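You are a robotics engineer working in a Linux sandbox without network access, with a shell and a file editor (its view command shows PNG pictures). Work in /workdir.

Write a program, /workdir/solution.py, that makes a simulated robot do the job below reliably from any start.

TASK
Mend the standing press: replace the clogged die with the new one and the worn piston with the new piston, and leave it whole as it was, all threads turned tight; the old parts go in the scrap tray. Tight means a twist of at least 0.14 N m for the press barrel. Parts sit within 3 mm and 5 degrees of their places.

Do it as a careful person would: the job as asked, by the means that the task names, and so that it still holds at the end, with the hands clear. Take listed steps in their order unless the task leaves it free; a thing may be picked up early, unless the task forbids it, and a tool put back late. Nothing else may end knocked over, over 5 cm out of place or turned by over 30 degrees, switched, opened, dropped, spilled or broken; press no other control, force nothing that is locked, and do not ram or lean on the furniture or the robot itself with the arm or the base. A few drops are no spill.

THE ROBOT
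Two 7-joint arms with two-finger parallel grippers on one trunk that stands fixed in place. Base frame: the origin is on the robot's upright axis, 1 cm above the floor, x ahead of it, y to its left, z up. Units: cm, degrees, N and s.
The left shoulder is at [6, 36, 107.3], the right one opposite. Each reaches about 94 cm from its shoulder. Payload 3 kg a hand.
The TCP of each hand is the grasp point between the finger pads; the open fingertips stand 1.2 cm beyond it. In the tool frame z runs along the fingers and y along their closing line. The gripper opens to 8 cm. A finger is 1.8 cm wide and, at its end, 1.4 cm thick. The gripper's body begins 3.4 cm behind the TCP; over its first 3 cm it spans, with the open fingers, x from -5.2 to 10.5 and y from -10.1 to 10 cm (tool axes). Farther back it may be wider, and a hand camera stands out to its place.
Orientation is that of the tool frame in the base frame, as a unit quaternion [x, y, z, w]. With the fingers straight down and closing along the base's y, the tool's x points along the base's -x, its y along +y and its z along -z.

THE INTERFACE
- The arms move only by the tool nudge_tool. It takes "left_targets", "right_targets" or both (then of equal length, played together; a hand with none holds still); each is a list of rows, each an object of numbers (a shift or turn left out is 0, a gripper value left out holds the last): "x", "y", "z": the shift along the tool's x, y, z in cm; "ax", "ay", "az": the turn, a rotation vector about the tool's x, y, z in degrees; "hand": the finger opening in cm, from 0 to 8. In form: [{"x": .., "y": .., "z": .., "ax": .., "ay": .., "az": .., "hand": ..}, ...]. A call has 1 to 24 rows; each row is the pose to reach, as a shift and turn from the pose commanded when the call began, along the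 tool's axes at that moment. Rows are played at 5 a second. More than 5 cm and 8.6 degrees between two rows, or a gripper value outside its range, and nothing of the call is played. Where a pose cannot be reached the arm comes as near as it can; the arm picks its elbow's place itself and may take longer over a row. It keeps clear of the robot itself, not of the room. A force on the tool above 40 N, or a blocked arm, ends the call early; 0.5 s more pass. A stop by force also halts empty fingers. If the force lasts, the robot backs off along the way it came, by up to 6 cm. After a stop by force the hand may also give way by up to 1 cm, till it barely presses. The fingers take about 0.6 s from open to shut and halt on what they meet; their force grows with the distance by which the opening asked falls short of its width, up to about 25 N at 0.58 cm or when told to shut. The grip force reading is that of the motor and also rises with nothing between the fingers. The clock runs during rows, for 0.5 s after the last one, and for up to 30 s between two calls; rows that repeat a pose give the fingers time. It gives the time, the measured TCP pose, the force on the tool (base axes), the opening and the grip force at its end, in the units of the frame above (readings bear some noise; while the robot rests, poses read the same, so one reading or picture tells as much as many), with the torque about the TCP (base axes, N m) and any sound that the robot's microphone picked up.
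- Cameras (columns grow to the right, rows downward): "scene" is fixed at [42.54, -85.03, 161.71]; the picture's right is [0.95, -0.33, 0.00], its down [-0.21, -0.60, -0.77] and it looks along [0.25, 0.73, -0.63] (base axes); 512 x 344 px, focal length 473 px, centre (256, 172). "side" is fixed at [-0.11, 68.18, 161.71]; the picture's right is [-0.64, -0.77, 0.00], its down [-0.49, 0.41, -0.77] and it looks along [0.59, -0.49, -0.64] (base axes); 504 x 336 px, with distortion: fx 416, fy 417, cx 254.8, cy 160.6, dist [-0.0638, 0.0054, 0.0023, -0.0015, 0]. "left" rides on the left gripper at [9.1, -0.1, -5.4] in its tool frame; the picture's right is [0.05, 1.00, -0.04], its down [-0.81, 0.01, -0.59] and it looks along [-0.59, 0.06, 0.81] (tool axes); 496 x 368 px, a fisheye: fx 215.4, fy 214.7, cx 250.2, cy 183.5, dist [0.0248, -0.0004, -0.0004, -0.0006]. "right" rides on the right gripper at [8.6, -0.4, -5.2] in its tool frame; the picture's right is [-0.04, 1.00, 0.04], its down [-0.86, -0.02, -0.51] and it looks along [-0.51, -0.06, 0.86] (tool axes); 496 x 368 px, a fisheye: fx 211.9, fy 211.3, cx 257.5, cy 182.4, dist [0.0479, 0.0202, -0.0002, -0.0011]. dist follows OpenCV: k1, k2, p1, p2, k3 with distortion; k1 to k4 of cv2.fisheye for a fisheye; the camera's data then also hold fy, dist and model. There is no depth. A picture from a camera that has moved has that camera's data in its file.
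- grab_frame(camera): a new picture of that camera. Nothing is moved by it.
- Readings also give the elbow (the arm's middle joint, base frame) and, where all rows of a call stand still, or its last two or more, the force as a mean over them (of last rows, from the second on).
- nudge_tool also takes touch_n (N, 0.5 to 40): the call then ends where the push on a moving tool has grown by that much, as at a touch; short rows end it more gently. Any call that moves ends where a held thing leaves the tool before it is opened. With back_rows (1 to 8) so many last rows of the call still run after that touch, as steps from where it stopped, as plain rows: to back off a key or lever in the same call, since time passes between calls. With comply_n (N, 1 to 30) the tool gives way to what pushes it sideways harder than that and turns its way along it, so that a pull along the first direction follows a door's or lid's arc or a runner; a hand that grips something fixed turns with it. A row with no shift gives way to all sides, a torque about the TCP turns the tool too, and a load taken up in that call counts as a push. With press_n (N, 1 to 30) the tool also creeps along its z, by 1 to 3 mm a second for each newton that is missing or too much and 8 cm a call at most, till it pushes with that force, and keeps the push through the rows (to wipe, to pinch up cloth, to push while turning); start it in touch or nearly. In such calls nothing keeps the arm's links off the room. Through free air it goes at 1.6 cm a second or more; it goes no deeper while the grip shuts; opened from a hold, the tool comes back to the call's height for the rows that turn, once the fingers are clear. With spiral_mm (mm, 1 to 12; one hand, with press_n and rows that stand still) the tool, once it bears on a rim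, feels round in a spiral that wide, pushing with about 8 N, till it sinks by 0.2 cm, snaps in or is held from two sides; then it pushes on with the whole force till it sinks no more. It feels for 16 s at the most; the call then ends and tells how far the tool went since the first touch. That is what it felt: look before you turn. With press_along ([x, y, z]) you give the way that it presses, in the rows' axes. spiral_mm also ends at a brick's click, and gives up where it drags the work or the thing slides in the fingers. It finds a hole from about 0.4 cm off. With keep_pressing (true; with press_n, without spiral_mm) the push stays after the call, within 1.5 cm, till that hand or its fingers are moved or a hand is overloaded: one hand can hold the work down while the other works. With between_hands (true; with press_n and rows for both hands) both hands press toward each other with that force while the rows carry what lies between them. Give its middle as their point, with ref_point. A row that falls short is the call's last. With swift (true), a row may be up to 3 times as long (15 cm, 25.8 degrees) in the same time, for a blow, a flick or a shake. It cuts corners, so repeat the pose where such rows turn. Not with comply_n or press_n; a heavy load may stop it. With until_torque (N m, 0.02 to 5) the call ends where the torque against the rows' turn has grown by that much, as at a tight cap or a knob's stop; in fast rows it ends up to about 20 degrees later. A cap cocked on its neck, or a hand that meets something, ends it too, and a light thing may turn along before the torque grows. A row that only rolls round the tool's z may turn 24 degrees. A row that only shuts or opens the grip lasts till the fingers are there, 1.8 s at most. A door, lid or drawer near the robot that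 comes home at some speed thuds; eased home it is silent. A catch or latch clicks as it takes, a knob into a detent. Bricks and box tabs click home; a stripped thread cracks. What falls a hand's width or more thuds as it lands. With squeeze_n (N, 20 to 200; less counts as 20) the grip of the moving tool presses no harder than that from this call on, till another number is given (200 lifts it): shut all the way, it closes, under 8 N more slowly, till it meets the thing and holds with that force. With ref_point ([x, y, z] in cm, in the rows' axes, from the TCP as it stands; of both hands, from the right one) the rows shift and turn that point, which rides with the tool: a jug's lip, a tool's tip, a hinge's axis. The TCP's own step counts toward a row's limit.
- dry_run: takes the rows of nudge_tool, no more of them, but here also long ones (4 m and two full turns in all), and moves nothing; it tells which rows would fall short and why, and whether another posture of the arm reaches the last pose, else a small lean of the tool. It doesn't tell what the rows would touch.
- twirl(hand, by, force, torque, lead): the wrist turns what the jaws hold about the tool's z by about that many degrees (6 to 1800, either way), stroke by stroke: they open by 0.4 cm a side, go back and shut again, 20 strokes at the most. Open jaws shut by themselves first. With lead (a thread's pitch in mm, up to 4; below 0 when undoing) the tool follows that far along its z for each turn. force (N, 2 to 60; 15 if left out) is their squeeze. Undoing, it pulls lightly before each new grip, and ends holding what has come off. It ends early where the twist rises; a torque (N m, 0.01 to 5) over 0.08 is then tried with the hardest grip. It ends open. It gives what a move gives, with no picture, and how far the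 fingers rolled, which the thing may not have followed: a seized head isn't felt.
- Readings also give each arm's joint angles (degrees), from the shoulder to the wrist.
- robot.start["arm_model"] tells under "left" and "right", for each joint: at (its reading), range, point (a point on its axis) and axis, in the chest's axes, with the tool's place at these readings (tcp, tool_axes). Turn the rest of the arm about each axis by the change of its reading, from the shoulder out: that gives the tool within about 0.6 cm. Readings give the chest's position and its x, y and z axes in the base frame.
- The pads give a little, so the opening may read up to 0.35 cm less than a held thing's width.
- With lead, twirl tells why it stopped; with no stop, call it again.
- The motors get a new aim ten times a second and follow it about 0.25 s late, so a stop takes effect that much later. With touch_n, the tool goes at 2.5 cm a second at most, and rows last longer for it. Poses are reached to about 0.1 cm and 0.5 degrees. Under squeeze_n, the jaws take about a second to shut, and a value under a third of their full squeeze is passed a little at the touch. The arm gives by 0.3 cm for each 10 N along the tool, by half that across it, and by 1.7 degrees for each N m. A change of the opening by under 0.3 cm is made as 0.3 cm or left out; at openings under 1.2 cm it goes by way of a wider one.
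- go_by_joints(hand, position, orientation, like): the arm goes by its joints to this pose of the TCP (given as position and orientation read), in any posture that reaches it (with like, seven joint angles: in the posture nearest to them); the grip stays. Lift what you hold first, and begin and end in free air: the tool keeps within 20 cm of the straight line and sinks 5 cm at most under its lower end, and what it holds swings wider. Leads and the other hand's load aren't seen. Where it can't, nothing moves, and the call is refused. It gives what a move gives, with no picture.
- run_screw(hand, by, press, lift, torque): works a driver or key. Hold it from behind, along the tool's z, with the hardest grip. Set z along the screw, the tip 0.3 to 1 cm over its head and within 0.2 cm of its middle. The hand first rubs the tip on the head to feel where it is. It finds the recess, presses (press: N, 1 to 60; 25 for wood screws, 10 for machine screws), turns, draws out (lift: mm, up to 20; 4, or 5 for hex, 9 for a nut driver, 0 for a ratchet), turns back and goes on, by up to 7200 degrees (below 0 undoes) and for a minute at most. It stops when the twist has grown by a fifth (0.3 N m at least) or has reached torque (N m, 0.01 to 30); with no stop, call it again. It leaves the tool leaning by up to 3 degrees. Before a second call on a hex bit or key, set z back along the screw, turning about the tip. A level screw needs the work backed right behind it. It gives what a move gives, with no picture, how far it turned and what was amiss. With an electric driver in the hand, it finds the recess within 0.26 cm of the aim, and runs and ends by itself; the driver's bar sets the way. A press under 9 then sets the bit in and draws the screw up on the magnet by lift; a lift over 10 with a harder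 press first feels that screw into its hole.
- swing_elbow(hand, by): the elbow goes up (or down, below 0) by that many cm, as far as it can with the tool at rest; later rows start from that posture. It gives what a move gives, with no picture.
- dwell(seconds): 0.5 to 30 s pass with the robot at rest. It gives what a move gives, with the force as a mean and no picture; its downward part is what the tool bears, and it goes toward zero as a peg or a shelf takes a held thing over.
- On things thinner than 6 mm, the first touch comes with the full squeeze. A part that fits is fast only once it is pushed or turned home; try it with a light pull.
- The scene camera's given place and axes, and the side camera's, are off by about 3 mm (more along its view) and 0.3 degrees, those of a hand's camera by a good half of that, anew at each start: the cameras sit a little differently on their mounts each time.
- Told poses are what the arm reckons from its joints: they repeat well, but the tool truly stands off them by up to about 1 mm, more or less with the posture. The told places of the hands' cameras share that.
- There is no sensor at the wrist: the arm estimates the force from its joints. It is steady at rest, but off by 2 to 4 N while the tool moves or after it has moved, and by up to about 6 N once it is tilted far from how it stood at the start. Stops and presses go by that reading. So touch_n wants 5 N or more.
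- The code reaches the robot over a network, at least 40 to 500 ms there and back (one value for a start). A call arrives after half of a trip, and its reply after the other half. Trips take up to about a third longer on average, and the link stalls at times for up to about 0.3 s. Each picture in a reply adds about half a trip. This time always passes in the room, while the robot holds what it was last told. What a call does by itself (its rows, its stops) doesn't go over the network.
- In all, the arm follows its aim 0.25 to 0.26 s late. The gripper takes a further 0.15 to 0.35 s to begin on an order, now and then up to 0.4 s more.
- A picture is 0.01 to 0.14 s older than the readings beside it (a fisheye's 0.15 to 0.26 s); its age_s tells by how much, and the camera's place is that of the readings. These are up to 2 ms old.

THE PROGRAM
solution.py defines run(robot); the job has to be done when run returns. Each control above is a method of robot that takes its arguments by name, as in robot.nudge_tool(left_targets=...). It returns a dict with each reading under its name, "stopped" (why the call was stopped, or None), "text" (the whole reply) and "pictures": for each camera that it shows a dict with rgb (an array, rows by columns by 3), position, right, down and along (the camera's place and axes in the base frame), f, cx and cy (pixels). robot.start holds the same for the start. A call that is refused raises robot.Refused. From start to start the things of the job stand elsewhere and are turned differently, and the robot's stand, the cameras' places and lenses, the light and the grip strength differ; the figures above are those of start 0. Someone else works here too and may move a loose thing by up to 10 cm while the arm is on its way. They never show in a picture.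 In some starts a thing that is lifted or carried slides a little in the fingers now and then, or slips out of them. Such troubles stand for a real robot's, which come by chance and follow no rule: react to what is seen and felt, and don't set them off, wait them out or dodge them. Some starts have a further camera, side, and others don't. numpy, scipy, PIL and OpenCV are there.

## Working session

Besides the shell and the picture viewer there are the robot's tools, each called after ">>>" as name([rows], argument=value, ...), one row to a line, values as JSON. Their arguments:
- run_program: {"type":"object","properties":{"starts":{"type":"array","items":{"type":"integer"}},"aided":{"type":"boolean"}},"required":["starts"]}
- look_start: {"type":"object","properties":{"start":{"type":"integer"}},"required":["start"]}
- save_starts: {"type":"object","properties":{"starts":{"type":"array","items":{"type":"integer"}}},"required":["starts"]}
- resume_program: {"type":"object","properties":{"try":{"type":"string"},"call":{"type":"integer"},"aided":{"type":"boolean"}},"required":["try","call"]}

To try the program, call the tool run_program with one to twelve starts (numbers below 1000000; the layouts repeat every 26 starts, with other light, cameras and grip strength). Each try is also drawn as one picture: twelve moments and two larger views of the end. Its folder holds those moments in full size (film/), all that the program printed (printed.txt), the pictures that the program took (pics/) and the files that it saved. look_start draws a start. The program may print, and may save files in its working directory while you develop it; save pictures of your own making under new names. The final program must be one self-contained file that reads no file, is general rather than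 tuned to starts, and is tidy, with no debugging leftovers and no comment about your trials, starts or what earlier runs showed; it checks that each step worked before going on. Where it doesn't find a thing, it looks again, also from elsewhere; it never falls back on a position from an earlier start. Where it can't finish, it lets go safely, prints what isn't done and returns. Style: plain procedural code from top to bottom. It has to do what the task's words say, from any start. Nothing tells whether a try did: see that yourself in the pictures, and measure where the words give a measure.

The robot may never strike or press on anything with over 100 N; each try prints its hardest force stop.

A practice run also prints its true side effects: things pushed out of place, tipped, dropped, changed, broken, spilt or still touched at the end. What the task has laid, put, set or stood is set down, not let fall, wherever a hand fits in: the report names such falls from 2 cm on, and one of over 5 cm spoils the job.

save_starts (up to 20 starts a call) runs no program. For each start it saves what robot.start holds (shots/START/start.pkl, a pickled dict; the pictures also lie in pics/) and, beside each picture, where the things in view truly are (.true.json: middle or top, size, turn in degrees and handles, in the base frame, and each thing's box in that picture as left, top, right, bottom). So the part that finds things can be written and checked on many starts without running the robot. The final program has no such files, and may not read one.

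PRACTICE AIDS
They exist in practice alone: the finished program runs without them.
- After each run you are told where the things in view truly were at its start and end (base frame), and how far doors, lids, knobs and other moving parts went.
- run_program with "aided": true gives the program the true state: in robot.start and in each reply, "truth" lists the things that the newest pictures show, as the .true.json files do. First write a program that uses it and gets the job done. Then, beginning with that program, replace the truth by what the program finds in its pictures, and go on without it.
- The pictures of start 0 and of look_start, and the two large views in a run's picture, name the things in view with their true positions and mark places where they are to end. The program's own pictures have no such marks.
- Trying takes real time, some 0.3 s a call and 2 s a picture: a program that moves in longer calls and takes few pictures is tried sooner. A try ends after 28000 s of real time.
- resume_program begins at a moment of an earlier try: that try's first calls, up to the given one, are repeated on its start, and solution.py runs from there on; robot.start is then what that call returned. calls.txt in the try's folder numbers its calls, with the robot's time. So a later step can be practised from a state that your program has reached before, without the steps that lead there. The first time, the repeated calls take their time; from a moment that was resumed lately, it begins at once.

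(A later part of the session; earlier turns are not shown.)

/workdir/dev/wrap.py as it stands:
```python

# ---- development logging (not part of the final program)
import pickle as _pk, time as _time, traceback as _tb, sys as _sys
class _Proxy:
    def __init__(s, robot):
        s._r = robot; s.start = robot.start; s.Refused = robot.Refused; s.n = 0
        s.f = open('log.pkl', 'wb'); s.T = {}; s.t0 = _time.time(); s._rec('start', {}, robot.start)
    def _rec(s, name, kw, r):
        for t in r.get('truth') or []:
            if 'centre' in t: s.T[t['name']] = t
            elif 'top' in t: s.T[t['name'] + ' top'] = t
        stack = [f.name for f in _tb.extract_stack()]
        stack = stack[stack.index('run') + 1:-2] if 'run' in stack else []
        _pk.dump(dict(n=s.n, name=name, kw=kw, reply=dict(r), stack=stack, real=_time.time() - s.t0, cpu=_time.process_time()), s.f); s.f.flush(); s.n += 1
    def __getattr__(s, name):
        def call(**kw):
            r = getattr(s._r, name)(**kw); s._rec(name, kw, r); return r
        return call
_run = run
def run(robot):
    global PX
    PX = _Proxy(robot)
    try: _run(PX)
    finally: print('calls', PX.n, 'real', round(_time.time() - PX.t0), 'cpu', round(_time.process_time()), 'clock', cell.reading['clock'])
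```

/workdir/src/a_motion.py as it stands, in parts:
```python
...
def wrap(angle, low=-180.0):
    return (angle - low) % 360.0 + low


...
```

>>> run_program(starts=[26,27,28,29,30,31,32,33,34,35,36,37], aided=true)

```text
start 26: the program ran to its end; ended at 62 s after 44 calls; force stops 0; side effects: none; picture: runs/012_start26/film.png
truly, at the start (base frame, cm): press stand middle [66.0, 9.6, 80.5], turned -87.0 degrees; new die middle [80.2, 30.3, 74.9], turned -109.0 degrees; new piston middle [67.2, 27.4, 76.4], turned -162.0 degrees; press bar middle [66.0, 9.6, 86.7], turned -87.0 degrees; press barrel middle [66.0, 9.6, 80.8], turned -87.0 degrees; worn piston middle [66.0, 9.6, 82.7], turned -87.0 degrees; scrap tray top [71.0, -13.9, 73.5], turned -90.0 degrees; spares block middle [76.3, 31.9, 74.4], turned -88.0 degrees; folded red t-shirt middle [68.3, 54.2, 76.2], turned -84.0 degrees; folded white t-shirt middle [68.0, 54.5, 74.1], turned -87.0 degrees; scrap tray middle [71.0, -13.9, 74.6], turned -90.0 degrees; metal ring mould middle [77.0, 6.4, 74.0], turned -95.0 degrees
truly, at the end (base frame, cm): press stand middle [66.0, 9.6, 80.5], turned -87.0 degrees; new die middle [80.2, 30.3, 74.9], turned -109.0 degrees; new piston middle [67.2, 27.4, 76.4], turned -162.0 degrees; press bar middle [66.0, 9.6, 86.7], turned -87.0 degrees; press barrel middle [66.0, 9.6, 80.8], turned -87.0 degrees; worn piston middle [66.0, 9.6, 82.7], turned -87.0 degrees; scrap tray top [71.0, -13.9, 73.5], turned -90.0 degrees; spares block middle [76.3, 31.9, 74.4], turned -88.0 degrees; metal ring mould middle [77.0, 6.4, 74.0], turned -95.0 degrees; folded red t-shirt middle [68.3, 54.2, 76.2], turned -84.0 degrees; folded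 white t-shirt middle [68.0, 54.5, 74.1], turned -87.0 degrees; square tray middle [73.0, -36.6, 74.4], turned -85.0 degrees; scrap tray middle [71.0, -13.9, 74.6], turned -90.0 degrees
right [ 73.1 -12.1  98. ] 0 None [-0.    0.07 -0.02]
right [ 73.1 -12.1  98. ] -90 None [-0.01 -0.01 -0.03]
right [ 71.  -13.9  92. ] 0 None [-0.03  0.04  0.06]
left [66.   9.6 95. ] 90 None [ 0.    0.04 -0.02]
left [66.   9.6 95. ] 0 None [0.04 0.04 0.02]
left [66.   9.6 95. ] -90 None [-0.02  0.01 -0.04]
left [66.   9.6 95. ] -180 None [-0.01 -0.05  0.01]
left [72.8 32.  95. ] -90 None [-0.06  0.02  0.06]
left [72.8 32.  95. ] 0 None [-0.02  0.02  0.02]
left [72.8 32.  95. ] 90 None [-0.05 -0.03  0.02]
left [80.2 30.3 89. ] 45 None [0.04 0.06 0.03]
left [80.2 30.3 89. ] -45 None [ 0.03 -0.11  0.01]
left [67.2 27.4 89. ] -45 None [-0.03  0.11  0.08]
left [67.2 27.4 89. ] 45 None [ 0.04 -0.07  0.03]
calls 45 real 41 cpu 1 clock 61.9

start 27: the program ran to its end; ended at 67 s after 44 calls; force stops 0; side effects: none; picture: runs/012_start27/film.png
truly, at the start (base frame, cm): press stand middle [72.2, 3.9, 81.6], turned -110.0 degrees; new die middle [81.9, 26.1, 74.5], turned -169.0 degrees; new piston middle [82.2, 32.2, 77.3], turned -56.0 degrees; press bar middle [72.2, 3.9, 88.1], turned -110.0 degrees; press barrel middle [72.2, 3.9, 81.9], turned -110.0 degrees; worn piston middle [72.2, 3.9, 83.8], turned -110.0 degrees; scrap tray top [71.7, -19.9, 74.1], turned -112.0 degrees; spares block middle [70.6, 27.9, 75.2], turned -84.0 degrees; folded red t-shirt middle [73.2, 49.0, 76.9], turned -88.0 degrees; folded white t-shirt middle [72.9, 49.3, 74.8], turned -90.0 degrees; scrap tray middle [71.7, -19.9, 75.1], turned -112.0 degrees
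truly, at the end (base frame, cm): press stand middle [72.2, 3.9, 81.6], turned -110.0 degrees; new die middle [81.9, 26.1, 74.5], turned -169.0 degrees; new piston middle [82.2, 32.2, 77.3], turned -56.0 degrees; press bar middle [72.2, 3.9, 88.1], turned -110.0 degrees; press barrel middle [72.2, 3.9, 81.9], turned -110.0 degrees; worn piston middle [72.2, 3.9, 83.8], turned -110.0 degrees; scrap tray top [71.7, -19.9, 74.1], turned -112.0 degrees; spares block middle [70.6, 27.9, 75.2], turned -84.0 degrees; folded red t-shirt middle [73.2, 49.0, 76.9], turned -88.0 degrees; folded white t-shirt middle [72.9, 49.3, 74.8], turned -90.0 degrees; green washing tub middle [99.9, 53.5, 77.5], turned -89.0 degrees; orange t-shirt middle [100.7, 54.3, 77.6], its own corners (two of the hem, then the upper outer ends) [[92.6, 54.9, 74.3], [100.3, 56.5, 74.3], [102.5, 44.8, 74.2], [94.6, 61.7, 74.4]], the middle of its top edge [108.7, 49.1, 74.3], 17% lying open; leaflet middle [105.8, 6.9, 86.6], turned -104.0 degrees; metal ring mould middle [78.8, 0.7, 74.7], turned -98.0 degrees; square tray middle [71.9, -45.1, 75.1], turned -87.0 degrees; scrap tray middle [71.7, -19.9, 75.1], turned -112.0 degrees
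right [ 70.3 -18.8  98.7] 0 None [-0.05  0.01 -0.07]
right [ 70.3 -18.8  98.7] -90 None [ 0.02 -0.02  0.05]
right [ 71.7 -19.9  92.7] 0 None [-0.03  0.09 -0.02]
left [72.2  3.9 95.7] 90 None [-0.03  0.    0.02]
left [72.2  3.9 95.7] 0 None [0.01 0.   0.03]
left [72.2  3.9 95.7] -90 None [0.05 0.04 0.03]
left [72.2  3.9 95.7] -180 None [ 0.01 -0.03 -0.01]
left [80.9 22.9 95.7] -90 None [-0.05  0.   -0.04]
left [80.9 22.9 95.7] 0 None [-0.03 -0.04 -0.01]
left [80.9 22.9 95.7] 90 None [0.04 0.   0.  ]
left [81.4 26.2 89.7] 45 None [0.01 0.06 0.06]
left [81.4 26.2 89.7] -45 None [-0.    0.01 -0.05]
left [81.9 32.2 89.7] -45 None [ 0.03 -0.03  0.01]
left [81.9 32.2 89.7] 45 None [-0.01  0.03  0.01]
calls 45 real 46 cpu 1 clock 67.1

start 28: the program ran to its end; ended at 75 s after 44 calls; force stops 0; side effects: none; picture: runs/012_start28/film.png
truly, at the start (base frame, cm): press stand middle [62.3, 14.1, 81.8], turned -68.0 degrees; new die middle [65.5, 36.5, 76.0], turned 169.0 degrees; new piston middle [76.2, 41.7, 75.5], turned 92.0 degrees; press bar middle [62.3, 14.1, 88.1], turned -68.0 degrees; press barrel middle [62.3, 14.1, 82.1], turned -68.0 degrees; worn piston middle [62.3, 14.1, 83.9], turned -68.0 degrees; scrap tray top [82.2, -4.7, 74.5], turned -92.0 degrees; folded red t-shirt middle [61.5, 59.8, 77.2], turned -77.0 degrees; spares block middle [68.5, 35.2, 75.5], turned -90.0 degrees; folded white t-shirt middle [61.1, 60.1, 75.1], turned -79.0 degrees
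truly, at the end (base frame, cm): press stand middle [62.3, 14.1, 81.8], turned -68.0 degrees; new die middle [65.5, 36.5, 76.0], turned 169.0 degrees; new piston middle [76.2, 41.7, 75.5], turned 92.0 degrees; press bar middle [62.3, 14.1, 88.1], turned -68.0 degrees; press barrel middle [62.3, 14.1, 82.1], turned -68.0 degrees; worn piston middle [62.3, 14.1, 83.9], turned -68.0 degrees; scrap tray top [82.2, -4.7, 74.5], turned -92.0 degrees; spares block middle [68.5, 35.2, 75.5], turned -90.0 degrees; folded red t-shirt middle [61.5, 59.8, 77.2], turned -77.0 degrees; folded white t-shirt middle [61.1, 60.1, 75.1], turned -79.0 degrees; metal ring mould middle [76.1, 13.5, 75.1], turned -87.0 degrees; green washing tub middle [86.8, 69.4, 78.0], turned -78.0 degrees; orange t-shirt middle [87.4, 70.4, 78.0], its own corners (two of the hem, then the upper outer ends) [[79.4, 69.4, 74.7], [86.6, 72.4, 74.7], [91.0, 61.3, 74.6], [80.0, 76.5, 74.8]], the middle of its top edge [96.3, 66.7, 74.7], 17% lying open; leaflet middle [105.0, 17.6, 86.6], turned -97.0 degrees; square tray middle [77.6, -29.6, 75.5], turned -78.0 degrees
right [75.2 -4.5 99.1] 0 None [-0.02 -0.04  0.  ]
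right [75.2 -4.5 99.1] -90 None [-0.01 -0.03  0.05]
right [76.3 -7.1 93.1] 0 None [-0.02  0.04 -0.04]
left [62.3 14.1 96.1] 90 None [ 0.    0.01 -0.06]
left [62.3 14.1 96.1] 0 None [0.03 0.03 0.  ]
left [62.3 14.1 96.1] -90 None [-0.04  0.02  0.01]
left [62.3 14.1 96.1] -180 None [-0.06 -0.03  0.03]
left [61.5 37.5 96.1] -90 None [ 0.03 -0.02 -0.02]
left [61.5 37.5 96.1] 0 None [-0.01  0.01 -0.03]
left [61.5 37.5 96.1] 90 None [ 0.01 -0.02 -0.03]
left [65.5 36.5 90.1] 45 None [-0.07 -0.02 -0.06]
left [65.5 36.5 90.1] -45 None [ 0.02 -0.01 -0.02]
left [76.2 41.7 90.1] -45 None [-0.04  0.01  0.01]
left [76.2 41.7 90.1] 45 None [ 0.02 -0.02  0.02]
calls 45 real 49 cpu 1 clock 74.1

start 29: the program ran to its end; ended at 63 s after 44 calls; force stops 0; side effects: none; picture: runs/012_start29/film.png
truly, at the start (base frame, cm): press stand middle [61.8, 12.0, 82.0], turned -89.0 degrees; new die middle [76.3, 37.9, 76.6], turned -23.0 degrees; new piston middle [69.0, 33.1, 78.1], turned 79.0 degrees; press bar middle [61.8, 12.0, 87.9], turned -89.0 degrees; press barrel middle [61.8, 12.0, 82.3], turned 129.0 degrees; worn piston middle [61.8, 12.0, 84.0], turned -89.0 degrees; scrap tray top [73.9, -9.1, 75.2], turned -89.0 degrees; scrap tray middle [73.9, -9.1, 76.2], turned -89.0 degrees; metal ring mould middle [76.2, 8.6, 75.9], turned -93.0 degrees; square tray middle [74.3, -35.5, 76.1], turned -84.0 degrees
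truly, at the end (base frame, cm): press stand middle [61.8, 12.0, 82.0], turned -89.0 degrees; new die middle [76.3, 37.9, 76.6], turned -23.0 degrees; new piston middle [69.0, 33.1, 78.1], turned 79.0 degrees; press bar middle [61.8, 12.0, 87.9], turned -89.0 degrees; press barrel middle [61.8, 12.0, 82.3], turned 129.0 degrees; worn piston middle [61.8, 12.0, 84.0], turned -89.0 degrees; scrap tray top [73.9, -9.1, 75.2], turned -89.0 degrees; spares block middle [73.3, 37.1, 76.1], turned -70.0 degrees; folded red t-shirt middle [65.9, 56.1, 77.9], turned -82.0 degrees; folded white t-shirt middle [65.6, 56.5, 75.9], turned -85.0 degrees; metal ring mould middle [76.2, 8.6, 75.9], turned -93.0 degrees; leaflet middle [101.4, 16.2, 87.7], turned -71.0 degrees; square tray middle [74.3, -35.5, 76.1], turned -84.0 degrees; green washing tub middle [92.0, 63.3, 78.8], turned -83.0 degrees; orange t-shirt middle [92.8, 64.2, 78.8], its own corners (two of the hem, then the upper outer ends) [[84.6, 63.9, 75.4], [92.1, 66.3, 75.4], [95.5, 54.8, 75.3], [85.9, 70.9, 75.5]], the middle of its top edge [101.3, 59.7, 75.4], 17% lying open
right [68.2 -9.9 99.8] 0 None [ 0.01 -0.01  0.01]
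right [68.2 -9.9 99.8] -90 None [0.01 0.   0.03]
right [73.9 -9.1 93.8] 0 None [-0.02  0.02  0.01]
left [61.8 12.  96.8] 90 None [0.01 0.03 0.03]
left [61.8 12.  96.8] 0 None [0.02 0.02 0.02]
left [61.8 12.  96.8] -90 None [-0.02  0.04 -0.04]
left [61.8 12.  96.8] -180 None [-0.02 -0.01  0.03]
left [69.4 34.1 96.8] -90 None [ 0.03  0.02 -0.03]
left [69.4 34.1 96.8] 0 None [-0.05 -0.03 -0.05]
left [69.4 34.1 96.8] 90 None [ 0.05 -0.01 -0.07]
left [76.3 37.9 90.8] 45 None [-0.05 -0.01 -0.02]
left [76.3 37.9 90.8] -45 None [0.06 0.03 0.04]
left [69.  33.1 90.8] -45 None [-0.06 -0.04 -0.01]
left [69.  33.1 90.8] 45 None [ 0.06 -0.05 -0.04]
calls 45 real 41 cpu 0 clock 63.1

start 30: the program ran to its end; ended at 76 s after 44 calls; force stops 0; side effects: none; picture: runs/012_start30/film.png
truly, at the start (base frame, cm): press stand middle [67.3, 14.2, 81.0], turned -96.0 degrees; new die middle [86.9, 29.4, 74.2], turned 13.0 degrees; new piston middle [87.4, 18.5, 74.8], turned 72.0 degrees; press bar middle [67.3, 14.2, 87.3], turned -96.0 degrees; press barrel middle [67.3, 14.2, 81.4], turned 151.0 degrees; worn piston middle [67.3, 14.2, 83.2], turned -96.0 degrees; scrap tray top [77.8, -21.0, 73.9], turned -99.0 degrees; spares block middle [80.4, 25.5, 74.8], turned -100.0 degrees; folded red t-shirt middle [81.3, 46.0, 76.6], turned -99.0 degrees; folded white t-shirt middle [81.1, 46.4, 74.5], turned -101.0 degrees
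truly, at the end (base frame, cm): press stand middle [67.3, 14.2, 81.0], turned -96.0 degrees; new die middle [86.9, 29.4, 74.2], turned 13.0 degrees; new piston middle [87.4, 18.5, 74.8], turned 72.0 degrees; press bar middle [67.3, 14.2, 87.3], turned -96.0 degrees; press barrel middle [67.3, 14.2, 81.4], turned 151.0 degrees; worn piston middle [67.3, 14.2, 83.2], turned -96.0 degrees; scrap tray top [77.8, -21.0, 73.9], turned -99.0 degrees; spares block middle [80.4, 25.5, 74.8], turned -100.0 degrees; metal ring mould middle [77.5, -2.5, 74.4], turned -109.0 degrees; folded red t-shirt middle [81.3, 46.0, 76.6], turned -99.0 degrees; folded white t-shirt middle [81.1, 46.4, 74.5], turned -101.0 degrees; square tray middle [62.7, -43.0, 74.9], turned -100.0 degrees; leaflet middle [111.1, -2.9, 87.1], turned -101.0 degrees; green washing tub middle [108.3, 45.4, 77.7], turned -100.0 degrees; orange t-shirt middle [109.3, 46.1, 77.4], its own corners (two of the hem, then the upper outer ends) [[101.4, 48.1, 74.0], [109.3, 48.3, 74.1], [109.2, 36.3, 74.0], [104.7, 54.5, 74.2]], the middle of its top edge [116.2, 39.3, 74.0], 17% lying open; scrap tray middle [77.8, -21.0, 74.9], turned -99.0 degrees
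right [71.  -8.3 98.5] 0 None [-0.02 -0.09  0.07]
right [71.  -8.3 98.5] -90 None [-0.06  0.01  0.01]
right [ 77.8 -21.   92.5] 0 None [ 0.05  0.08 -0.04]
left [67.3 14.2 95.5] 90 None [ 0.   -0.06 -0.06]
left [67.3 14.2 95.5] 0 None [ 0.    0.04 -0.01]
left [67.3 14.2 95.5] -90 None [-0.01  0.01  0.01]
left [67.3 14.2 95.5] -180 None [0.05 0.04 0.  ]
left [77.6 35.2 95.5] -90 None [-0.1   0.05 -0.01]
left [77.6 35.2 95.5] 0 None [-0.08  0.01  0.04]
left [77.6 35.2 95.5] 90 None [-0.01  0.02 -0.02]
left [81.7 29.8 89.5] 45 None [-0.03 -0.    0.06]
left [81.7 29.8 89.5] -45 None [ 0.   -0.02  0.05]
left [80.3 20.  89.5] -45 None [-0.    0.09 -0.04]
left [80.3 20.  89.5] 45 None [ 0.02 -0.01  0.01]
calls 45 real 50 cpu 1 clock 75.6

start 31: the program ran to its end; ended at 68 s after 44 calls; force stops 0; side effects: none; picture: runs/012_start31/film.png
truly, at the start (base frame, cm): press stand middle [66.4, -9.2, 81.6], turned -92.0 degrees; new die middle [74.5, 12.0, 76.0], turned -143.0 degrees; new piston middle [79.0, 16.6, 77.5], turned -170.0 degrees; press bar middle [66.4, -9.2, 87.6], turned -92.0 degrees; press barrel middle [66.4, -9.2, 81.8], turned -92.0 degrees; worn piston middle [66.4, -9.2, 83.6], turned -92.0 degrees; scrap tray top [76.9, -32.6, 74.6], turned -89.0 degrees; scrap tray middle [76.9, -32.6, 75.6], turned -89.0 degrees; metal ring mould middle [75.4, -13.1, 75.1], turned -107.0 degrees; square tray middle [62.3, -54.3, 75.6], turned -98.0 degrees; metal ring mould middle [83.4, -46.6, 75.1], turned -155.0 degrees; spares block middle [72.4, 14.5, 75.5], turned -95.0 degrees
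truly, at the end (base frame, cm): press stand middle [66.4, -9.2, 81.6], turned -92.0 degrees; new die middle [74.5, 12.0, 76.0], turned -143.0 degrees; new piston middle [79.0, 16.6, 77.5], turned -170.0 degrees; press bar middle [66.4, -9.2, 87.6], turned -92.0 degrees; press barrel middle [66.4, -9.2, 81.8], turned -92.0 degrees; worn piston middle [66.4, -9.2, 83.6], turned -92.0 degrees; scrap tray top [76.9, -32.6, 74.6], turned -89.0 degrees; spares block middle [72.4, 14.5, 75.5], turned -95.0 degrees; folded red t-shirt middle [77.2, 35.4, 77.3], turned -96.0 degrees; folded white t-shirt middle [77.0, 35.8, 75.2], turned -99.0 degrees; metal ring mould middle [75.4, -13.1, 75.1], turned -107.0 degrees; green washing tub middle [104.3, 35.9, 78.2], turned -98.0 degrees; orange t-shirt middle [105.2, 36.6, 78.1], its own corners (two of the hem, then the upper outer ends) [[97.2, 38.4, 74.7], [105.1, 38.8, 74.8], [105.5, 26.9, 74.7], [100.2, 44.9, 74.9]], the middle of its top edge [112.4, 30.2, 74.7], 17% lying open; square tray middle [62.3, -54.3, 75.6], turned -98.0 degrees; scrap tray middle [76.9, -32.6, 75.6], turned -89.0 degrees
right [ 71.6 -31.4  99.2] 0 None [-0.02 -0.03 -0.03]
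right [ 71.6 -31.4  99.2] -90 None [-0.07  0.01  0.02]
right [ 76.9 -32.6  93.2] 0 None [ 0.03 -0.01 -0.05]
left [66.4 -9.2 96.2] 90 None [0.03 0.01 0.01]
left [66.4 -9.2 96.2] 0 None [ 0.01 -0.04  0.  ]
left [66.4 -9.2 96.2] -90 None [ 0.03  0.06 -0.02]
left [66.4 -9.2 96.2] -180 None [ 0.03 -0.04 -0.01]
left [75.2 12.5 96.2] -90 None [-0.04 -0.04 -0.05]
left [75.2 12.5 96.2] 0 None [-0.04 -0.05  0.05]
left [75.2 12.5 96.2] 90 None [-0.    0.07 -0.02]
left [74.5 12.  90.2] 45 None [ 0.   -0.02 -0.03]
left [74.5 12.  90.2] -45 None [ 0.02 -0.03  0.03]
left [79.  16.6 90.2] -45 None [-0.04 -0.06  0.  ]
left [79.  16.6 90.2] 45 None [0.01 0.01 0.02]
calls 45 real 46 cpu 1 clock 67.5

start 32: the program ran to its end; ended at 73 s after 44 calls; force stops 0; side effects: none; picture: runs/012_start32/film.png
truly, at the start (base frame, cm): press stand middle [60.8, 7.2, 80.8], turned -75.0 degrees; new die middle [66.6, 32.0, 75.3], turned 127.0 degrees; new piston middle [71.5, 35.0, 78.0], turned -1.0 degrees; press bar middle [60.8, 7.2, 86.9], turned -75.0 degrees; press barrel middle [60.8, 7.2, 81.3], turned -97.0 degrees; worn piston middle [60.8, 7.2, 82.9], turned -75.0 degrees; scrap tray top [78.5, -10.2, 73.9], turned -63.0 degrees; spares block middle [67.9, 35.2, 74.8], turned -74.0 degrees; scrap tray middle [78.5, -10.2, 75.0], turned -63.0 degrees; folded red t-shirt middle [62.4, 53.8, 76.6], turned -79.0 degrees; folded white t-shirt middle [62.0, 54.1, 74.5], turned -82.0 degrees
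truly, at the end (base frame, cm): press stand middle [60.8, 7.2, 80.8], turned -75.0 degrees; new die middle [66.6, 32.0, 75.3], turned 127.0 degrees; new piston middle [71.5, 35.0, 78.0], turned -1.0 degrees; press bar middle [60.8, 7.2, 86.9], turned -75.0 degrees; press barrel middle [60.8, 7.2, 81.3], turned -97.0 degrees; worn piston middle [60.8, 7.2, 82.9], turned -75.0 degrees; scrap tray top [78.5, -10.2, 73.9], turned -63.0 degrees; spares block middle [67.9, 35.2, 74.8], turned -74.0 degrees; folded red t-shirt middle [62.4, 53.8, 76.6], turned -79.0 degrees; folded white t-shirt middle [62.0, 54.1, 74.5], turned -82.0 degrees; leaflet middle [94.3, 15.0, 85.8], turned -78.0 degrees; metal ring mould middle [75.2, 6.9, 74.6], turned -90.0 degrees; green washing tub middle [88.1, 62.3, 77.5], turned -80.0 degrees; orange t-shirt middle [88.7, 63.3, 77.4], its own corners (two of the hem, then the upper outer ends) [[80.6, 62.6, 74.1], [88.0, 65.3, 74.1], [91.9, 54.1, 74.0], [81.6, 69.6, 74.2]], the middle of its top edge [97.5, 59.2, 74.1], 17% lying open; square tray middle [75.4, -39.2, 74.8], turned -78.0 degrees
right [ 72.3 -12.5  98.5] 0 None [-0.04  0.03  0.01]
right [ 72.3 -12.5  98.5] -90 None [ 0.04 -0.02 -0.02]
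right [ 77.6 -10.5  92.5] 0 None [ 0.01 -0.   -0.06]
left [60.8  7.2 95.5] 90 None [-0.01  0.02  0.1 ]
left [60.8  7.2 95.5] 0 None [-0.05 -0.04 -0.05]
left [60.8  7.2 95.5] -90 None [ 0.   -0.02  0.04]
left [60.8  7.2 95.5] -180 None [-0.01  0.03  0.01]
left [62.8 30.5 95.5] -90 None [0.01 0.02 0.  ]
left [62.8 30.5 95.5] 0 None [-0.   -0.01 -0.07]
left [62.8 30.5 95.5] 90 None [ 0.01  0.01 -0.05]
left [66.6 32.  89.5] 45 None [ 0.01 -0.04  0.01]
left [66.6 32.  89.5] -45 None [ 0.   -0.02 -0.06]
left [71.5 35.  89.5] -45 None [-0.06  0.02  0.05]
left [71.5 35.  89.5] 45 None [ 0.01  0.   -0.01]
calls 45 real 47 cpu 0 clock 72.0

start 33: the program ran to its end; ended at 73 s after 44 calls; force stops 0; side effects: none; picture: runs/012_start33/film.png
truly, at the start (base frame, cm): press stand middle [64.0, 0.5, 81.2], turned -96.0 degrees; new die middle [72.9, 17.8, 74.4], turned 34.0 degrees; new piston middle [71.1, 26.4, 77.1], turned 135.0 degrees; press bar middle [64.0, 0.5, 87.3], turned -96.0 degrees; press barrel middle [64.0, 0.5, 81.5], turned -96.0 degrees; worn piston middle [64.0, 0.5, 83.3], turned -96.0 degrees; scrap tray top [68.5, -22.6, 74.2], turned -96.0 degrees; scrap tray middle [68.5, -22.6, 75.3], turned -96.0 degrees; square tray middle [68.1, -44.0, 75.1], turned -92.0 degrees; spares block middle [81.3, 21.7, 75.1], turned -50.0 degrees; metal ring mould middle [85.3, -39.0, 74.8], turned -141.0 degrees; folded red t-shirt middle [74.4, 46.7, 76.9], turned -91.0 degrees; metal ring mould middle [77.2, -1.8, 74.8], turned -101.0 degrees
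truly, at the end (base frame, cm): press stand middle [64.0, 0.5, 81.2], turned -96.0 degrees; new die middle [72.9, 17.8, 74.4], turned 34.0 degrees; new piston middle [71.1, 26.4, 77.1], turned 135.0 degrees; press bar middle [64.0, 0.5, 87.3], turned -96.0 degrees; press barrel middle [64.0, 0.5, 81.5], turned -96.0 degrees; worn piston middle [64.0, 0.5, 83.3], turned -96.0 degrees; scrap tray top [68.5, -22.6, 74.2], turned -96.0 degrees; spares block middle [81.3, 21.7, 75.1], turned -50.0 degrees; folded red t-shirt middle [74.4, 46.7, 76.9], turned -91.0 degrees; folded white t-shirt middle [74.1, 47.1, 74.8], turned -94.0 degrees; metal ring mould middle [77.2, -1.8, 74.8], turned -101.0 degrees; square tray middle [68.1, -44.0, 75.1], turned -92.0 degrees; green washing tub middle [101.3, 49.8, 77.5], turned -92.0 degrees; orange t-shirt middle [102.1, 50.5, 77.7], its own corners (two of the hem, then the upper outer ends) [[94.1, 51.5, 74.3], [101.8, 52.7, 74.3], [103.4, 40.9, 74.2], [96.4, 58.3, 74.4]], the middle of its top edge [109.9, 44.8, 74.3], 17% lying open; scrap tray middle [68.5, -22.6, 75.3], turned -96.0 degrees
right [ 67.7 -22.   98.8] 0 None [-0.06  0.08 -0.01]
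right [ 67.7 -22.   98.8] -90 None [-0.04 -0.01 -0.07]
right [ 68.5 -22.6  92.8] 0 None [0.07 0.04 0.05]
left [64.   0.5 95.8] 90 None [ 0.01 -0.01 -0.02]
left [64.   0.5 95.8] 0 None [-0.02 -0.01 -0.03]
left [64.   0.5 95.8] -90 None [-0.03  0.    0.01]
left [64.   0.5 95.8] -180 None [ 0.07  0.04 -0.01]
left [74.3 21.5 95.8] -90 None [-0.07 -0.03  0.  ]
left [74.3 21.5 95.8] 0 None [-0.02  0.05 -0.03]
left [74.3 21.5 95.8] 90 None [-0.02 -0.02  0.02]
left [72.9 17.8 89.8] 45 None [-0.02  0.05  0.01]
left [72.9 17.8 89.8] -45 None [ 0.01  0.   -0.02]
left [71.1 26.4 89.8] -45 None [ 0.01 -0.01  0.06]
left [71.1 26.4 89.8] 45 None [-0.02  0.    0.  ]
calls 45 real 49 cpu 0 clock 72.6

start 34: the program ran to its end; ended at 76 s after 44 calls; force stops 0; side effects: none; picture: runs/012_start34/film.png
truly, at the start (base frame, cm): press stand middle [68.7, 16.4, 81.6], turned -85.0 degrees; new die middle [71.1, 35.2, 76.2], turned -42.0 degrees; new piston middle [65.5, 40.1, 77.7], turned -17.0 degrees; press bar middle [68.7, 16.4, 87.6], turned -85.0 degrees; press barrel middle [68.7, 16.4, 81.9], turned -85.0 degrees; worn piston middle [68.7, 16.4, 83.7], turned -85.0 degrees; scrap tray top [79.9, -7.3, 74.9], turned -89.0 degrees; scrap tray middle [79.9, -7.3, 75.9], turned -89.0 degrees; spares block middle [71.4, 39.0, 75.7], turned -98.0 degrees; metal ring mould middle [78.0, 12.9, 75.4], turned -88.0 degrees; folded red t-shirt middle [64.4, 59.6, 77.5], turned -78.0 degrees; square tray middle [78.6, -30.2, 75.7], turned -79.0 degrees
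truly, at the end (base frame, cm): press stand middle [68.7, 16.4, 81.6], turned -85.0 degrees; new die middle [71.1, 35.2, 76.2], turned -42.0 degrees; new piston middle [65.5, 40.1, 77.7], turned -17.0 degrees; press bar middle [68.7, 16.4, 87.6], turned -85.0 degrees; press barrel middle [68.7, 16.4, 81.9], turned -85.0 degrees; worn piston middle [68.7, 16.4, 83.7], turned -85.0 degrees; scrap tray top [79.9, -7.3, 74.9], turned -89.0 degrees; spares block middle [71.4, 39.0, 75.7], turned -98.0 degrees; folded red t-shirt middle [64.4, 59.6, 77.5], turned -78.0 degrees; folded white t-shirt middle [64.0, 59.9, 75.5], turned -81.0 degrees; metal ring mould middle [78.0, 12.9, 75.4], turned -88.0 degrees; green washing tub middle [89.9, 68.6, 78.5], turned -79.0 degrees; orange t-shirt middle [90.5, 69.6, 78.4], its own corners (two of the hem, then the upper outer ends) [[82.4, 68.7, 75.0], [89.7, 71.6, 75.0], [93.9, 60.4, 74.9], [83.2, 75.8, 75.1]], the middle of its top edge [99.4, 65.7, 75.0], 17% lying open; leaflet middle [106.5, 24.2, 88.6], turned -72.0 degrees; square tray middle [78.6, -30.2, 75.7], turned -79.0 degrees
right [75.6 -5.4 99.4] 0 None [ 0.02 -0.07  0.03]
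right [75.6 -5.4 99.4] -90 None [-0.03  0.05 -0.02]
right [76.8 -8.5 93.4] 0 None [-0.06 -0.01  0.  ]
left [68.7 16.4 96.4] 90 None [ 0.04 -0.02 -0.02]
left [68.7 16.4 96.4] 0 None [ 0.02 -0.02 -0.01]
left [68.7 16.4 96.4] -90 None [ 0.01  0.   -0.04]
left [68.7 16.4 96.4] -180 None [0.03 0.03 0.  ]
left [74.8 39.  96.4] -90 None [-0.05  0.04 -0.02]
left [74.8 39.  96.4] 0 None [ 0.02 -0.03 -0.03]
left [74.8 39.  96.4] 90 None [-0.03 -0.03  0.01]
left [71.1 35.2 90.4] 45 None [-0.01  0.07 -0.02]
left [71.1 35.2 90.4] -45 None [-0.01  0.03  0.  ]
left [65.5 40.1 90.4] -45 None [ 0.06 -0.18 -0.04]
left [65.5 40.1 90.4] 45 None [-0.05  0.04 -0.04]
calls 45 real 48 cpu 0 clock 75.5

start 35: the program ran to its end; ended at 62 s after 44 calls; force stops 0; side effects: none; picture: runs/012_start35/film.png
truly, at the start (base frame, cm): press stand middle [66.5, -0.9, 81.5], turned -107.0 degrees; new die middle [76.3, 25.4, 74.0], turned 68.0 degrees; new piston middle [86.1, 24.4, 78.3], turned 81.0 degrees; press bar middle [66.5, -0.9, 88.4], turned -107.0 degrees; press barrel middle [66.5, -0.9, 81.8], turned -107.0 degrees; worn piston middle [66.5, -0.9, 83.9], turned -107.0 degrees; scrap tray top [67.6, -26.0, 73.6], turned -103.0 degrees; scrap tray middle [67.6, -26.0, 74.5], turned -103.0 degrees; spares block middle [81.4, 20.4, 74.7], turned -111.0 degrees
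truly, at the end (base frame, cm): press stand middle [66.5, -0.9, 81.5], turned -107.0 degrees; new die middle [76.3, 25.4, 74.0], turned 68.0 degrees; new piston middle [86.1, 24.4, 78.3], turned 81.0 degrees; press bar middle [66.5, -0.9, 88.4], turned -107.0 degrees; press barrel middle [66.5, -0.9, 81.8], turned -107.0 degrees; worn piston middle [66.5, -0.9, 83.9], turned -107.0 degrees; scrap tray top [67.6, -26.0, 73.6], turned -103.0 degrees; spares block middle [81.4, 20.4, 74.7], turned -111.0 degrees; folded red t-shirt middle [82.7, 41.4, 76.3], turned -102.0 degrees; folded white t-shirt middle [82.5, 41.8, 74.2], turned -104.0 degrees; green washing tub middle [109.7, 39.4, 77.3], turned -103.0 degrees; orange t-shirt middle [110.7, 40.0, 77.1], its own corners (two of the hem, then the upper outer ends) [[102.9, 42.5, 73.8], [110.8, 42.2, 73.8], [110.1, 30.3, 73.7], [106.5, 48.6, 73.9]], the middle of its top edge [117.2, 32.9, 73.8], 17% lying open; square tray middle [60.1, -47.7, 74.5], turned -110.0 degrees; metal ring mould middle [76.5, -6.9, 74.2], turned -112.0 degrees; leaflet middle [98.1, -7.6, 85.6], turned -117.0 degrees; scrap tray middle [67.6, -26.0, 74.5], turned -103.0 degrees
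right [ 65.8 -23.7  98.2] 0 None [ 0.04 -0.03 -0.02]
right [ 65.8 -23.7  98.2] -90 None [ 0.    0.   -0.01]
right [ 67.6 -26.   92.2] 0 None [-0.03  0.    0.04]
left [66.5 -0.9 95.2] 90 None [ 0.   -0.02 -0.02]
left [66.5 -0.9 95.2] 0 None [ 0.08  0.04 -0.04]
left [66.5 -0.9 95.2] -90 None [-0.03  0.    0.07]
left [66.5 -0.9 95.2] -180 None [-0.01 -0.04 -0.01]
left [79.8 18.  95.2] -90 None [-0.04  0.05 -0.22]
left [79.8 18.  95.2] 0 None [ 0.02 -0.01  0.  ]
left [79.8 18.  95.2] 90 None [-0.    0.06 -0.03]
left [76.3 25.4 89.2] 45 None [-0.01  0.01  0.  ]
left [76.3 25.4 89.2] -45 None [ 0.01  0.06 -0.04]
left [81.2 25.1 89.2] -45 None [-0.05  0.06  0.05]
left [81.2 25.1 89.2] 45 None [ 0.02 -0.03  0.06]
calls 45 real 38 cpu 1 clock 61.5

start 36: the program ran to its end; ended at 78 s after 44 calls; force stops 0; side effects: none; picture: runs/012_start36/film.png
truly, at the start (base frame, cm): press stand middle [69.0, 19.7, 81.2], turned -85.0 degrees; new die middle [69.1, 41.0, 75.2], turned -151.0 degrees; new piston middle [78.9, 45.4, 74.6], turned 95.0 degrees; press bar middle [69.0, 19.7, 87.9], turned -85.0 degrees; press barrel middle [69.0, 19.7, 81.5], turned -85.0 degrees; worn piston middle [69.0, 19.7, 83.5], turned -85.0 degrees; scrap tray top [80.3, -2.3, 73.6], turned -67.0 degrees; scrap tray middle [80.3, -2.3, 74.5], turned -67.0 degrees
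truly, at the end (base frame, cm): press stand middle [69.0, 19.7, 81.2], turned -85.0 degrees; new die middle [69.1, 41.0, 75.2], turned -151.0 degrees; new piston middle [78.9, 45.4, 74.6], turned 95.0 degrees; press bar middle [69.0, 19.7, 87.9], turned -85.0 degrees; press barrel middle [69.0, 19.7, 81.5], turned -85.0 degrees; worn piston middle [69.0, 19.7, 83.5], turned -85.0 degrees; scrap tray top [80.3, -2.3, 73.6], turned -67.0 degrees; spares block middle [70.3, 43.5, 74.6], turned -85.0 degrees; folded red t-shirt middle [61.6, 63.9, 76.3], turned -75.0 degrees; folded white t-shirt middle [61.2, 64.2, 74.2], turned -77.0 degrees; metal ring mould middle [78.0, 18.1, 74.2], turned -85.0 degrees; green washing tub middle [86.5, 74.4, 77.3], turned -76.0 degrees; orange t-shirt middle [87.1, 75.4, 77.1], its own corners (two of the hem, then the upper outer ends) [[79.1, 74.1, 73.8], [86.2, 77.4, 73.8], [91.0, 66.5, 73.7], [79.5, 81.2, 73.9]], the middle of its top edge [96.1, 72.1, 73.7], 17% lying open; leaflet middle [106.1, 25.9, 87.0], turned -65.0 degrees
right [74.4 -2.9 98.2] 0 None [-0.01 -0.    0.11]
right [74.4 -2.9 98.2] -90 None [-0.   -0.    0.03]
right [75.2 -4.6 92.2] 0 None [-0.01 -0.05 -0.1 ]
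left [69.  19.7 95.2] 90 None [-0.05  0.11  0.03]
left [69.  19.7 95.2] 0 None [ 0.07 -0.06  0.  ]
left [69.  19.7 95.2] -90 None [ 0.   -0.06  0.02]
left [69.  19.7 95.2] -180 None [-0.02  0.   -0.08]
left [75.1 42.3 95.2] -90 None [ 0.01 -0.04 -0.04]
left [75.1 42.3 95.2] 0 None [ 0.01 -0.01  0.  ]
left [75.1 42.3 95.2] 90 None [-0.   -0.   -0.01]
left [69.1 41.  89.2] 45 None [-0.03  0.03  0.07]
left [69.1 41.  89.2] -45 None [0.   0.03 0.02]
left [78.9 45.4 89.2] -45 None [ 0.02 -0.04  0.03]
left [78.9 45.4 89.2] 45 None [-0.02  0.   -0.08]
calls 45 real 46 cpu 0 clock 77.1

start 37: the program ran to its end; ended at 67 s after 44 calls; force stops 0; side effects: none; picture: runs/012_start37/film.png
truly, at the start (base frame, cm): press stand middle [71.3, 9.1, 81.4], turned -83.0 degrees; new die middle [78.9, 29.8, 75.2], turned 17.0 degrees; new piston middle [70.5, 36.8, 78.2], turned 48.0 degrees; press bar middle [71.3, 9.1, 88.1], turned -83.0 degrees; press barrel middle [71.3, 9.1, 81.7], turned -83.0 degrees; worn piston middle [71.3, 9.1, 83.7], turned -83.0 degrees; scrap tray top [88.2, -7.0, 73.6], turned -78.0 degrees; folded red t-shirt middle [69.4, 56.4, 76.3], turned -80.0 degrees; spares block middle [74.4, 34.9, 74.7], turned -80.0 degrees; folded white t-shirt middle [69.1, 56.7, 74.2], turned -83.0 degrees
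truly, at the end (base frame, cm): press stand middle [71.3, 9.1, 81.4], turned -83.0 degrees; new die middle [78.9, 29.8, 75.2], turned 17.0 degrees; new piston middle [70.5, 36.8, 78.2], turned 48.0 degrees; press bar middle [71.3, 9.1, 88.1], turned -83.0 degrees; press barrel middle [71.3, 9.1, 81.7], turned -83.0 degrees; worn piston middle [71.3, 9.1, 83.7], turned -83.0 degrees; scrap tray top [88.2, -7.0, 73.6], turned -78.0 degrees; spares block middle [74.4, 34.9, 74.7], turned -80.0 degrees; folded red t-shirt middle [69.4, 56.4, 76.3], turned -80.0 degrees; folded white t-shirt middle [69.1, 56.7, 74.2], turned -83.0 degrees; metal ring mould middle [81.3, 9.2, 74.2], turned -91.0 degrees; green washing tub middle [95.3, 64.4, 77.3], turned -81.0 degrees; orange t-shirt middle [95.9, 65.4, 77.1], its own corners (two of the hem, then the upper outer ends) [[87.8, 64.8, 73.8], [95.2, 67.4, 73.8], [99.0, 56.1, 73.7], [88.9, 71.9, 73.9]], the middle of its top edge [104.6, 61.2, 73.8], 17% lying open
right [ 78.3 -12.5  98.2] 0 None [-0.04  0.02  0.1 ]
right [ 78.3 -12.5  98.2] -90 None [ 0.04 -0.03 -0.11]
right [ 77.7 -10.7  92.2] 0 None [-0.03 -0.02  0.06]
left [71.3  9.1 95.2] 90 None [ 0.   -0.04 -0.08]
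left [71.3  9.1 95.2] 0 None [ 0.02 -0.03  0.03]
left [71.3  9.1 95.2] -90 None [ 0.    0.03 -0.04]
left [71.3  9.1 95.2] -180 None [-0.04  0.06  0.03]
left [76.6 31.9 95.2] -90 None [ 0.06 -0.07  0.04]
left [76.6 31.9 95.2] 0 None [0.06 0.03 0.03]
left [76.6 31.9 95.2] 90 None [-0.01  0.04 -0.01]
left [78.9 29.8 89.2] 45 None [-0.01  0.   -0.02]
left [78.9 29.8 89.2] -45 None [-0.01 -0.01 -0.04]
left [70.5 36.8 89.2] -45 None [-0.07 -0.08 -0.02]
left [70.5 36.8 89.2] 45 None [0.01 0.   0.01]
calls 45 real 46 cpu 1 clock 66.3
```

```bash
cd /workdir && python - <<'E'
s=open('dev/wrap.py').read()
s=s.replace("""    PX = _Proxy(robot)
    try: _run(PX)
    finally: print(""","""    PX = _Proxy(robot); out = _sys.stdout; _sys.stdout = open('out.txt', 'w', buffering=1)
    try: _run(PX)
    finally: _sys.stdout.close(); _sys.stdout = out; print(open('out.txt').read().strip().split('\\n')[-1][:200], '|', """)
open('dev/wrap.py','w').write(s)
E
cat src/a_motion.py dev/s1.py dev/wrap.py > solution.py; ls -la runs/012_start26
```

```text
total 11356
drwxr-xr-x  4 agent agent    4096 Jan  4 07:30 .
drwxr-xr-x 23 agent agent    4096 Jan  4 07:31 ..
-rw-r--r--  1 agent agent     839 Jan  1  1970 calls.txt
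drwxr-xr-x  2 agent agent    4096 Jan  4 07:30 film
-rw-r--r--  1 agent agent 1623345 Jan  1  1970 film.png
-rw-r--r--  1 agent agent 9969550 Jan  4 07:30 log.pkl
drwxr-xr-x  2 agent agent    4096 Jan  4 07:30 pics
-rw-r--r--  1 agent agent     743 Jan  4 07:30 printed.txt
-rw-r--r--  1 agent agent    7513 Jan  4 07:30 solution.py
```

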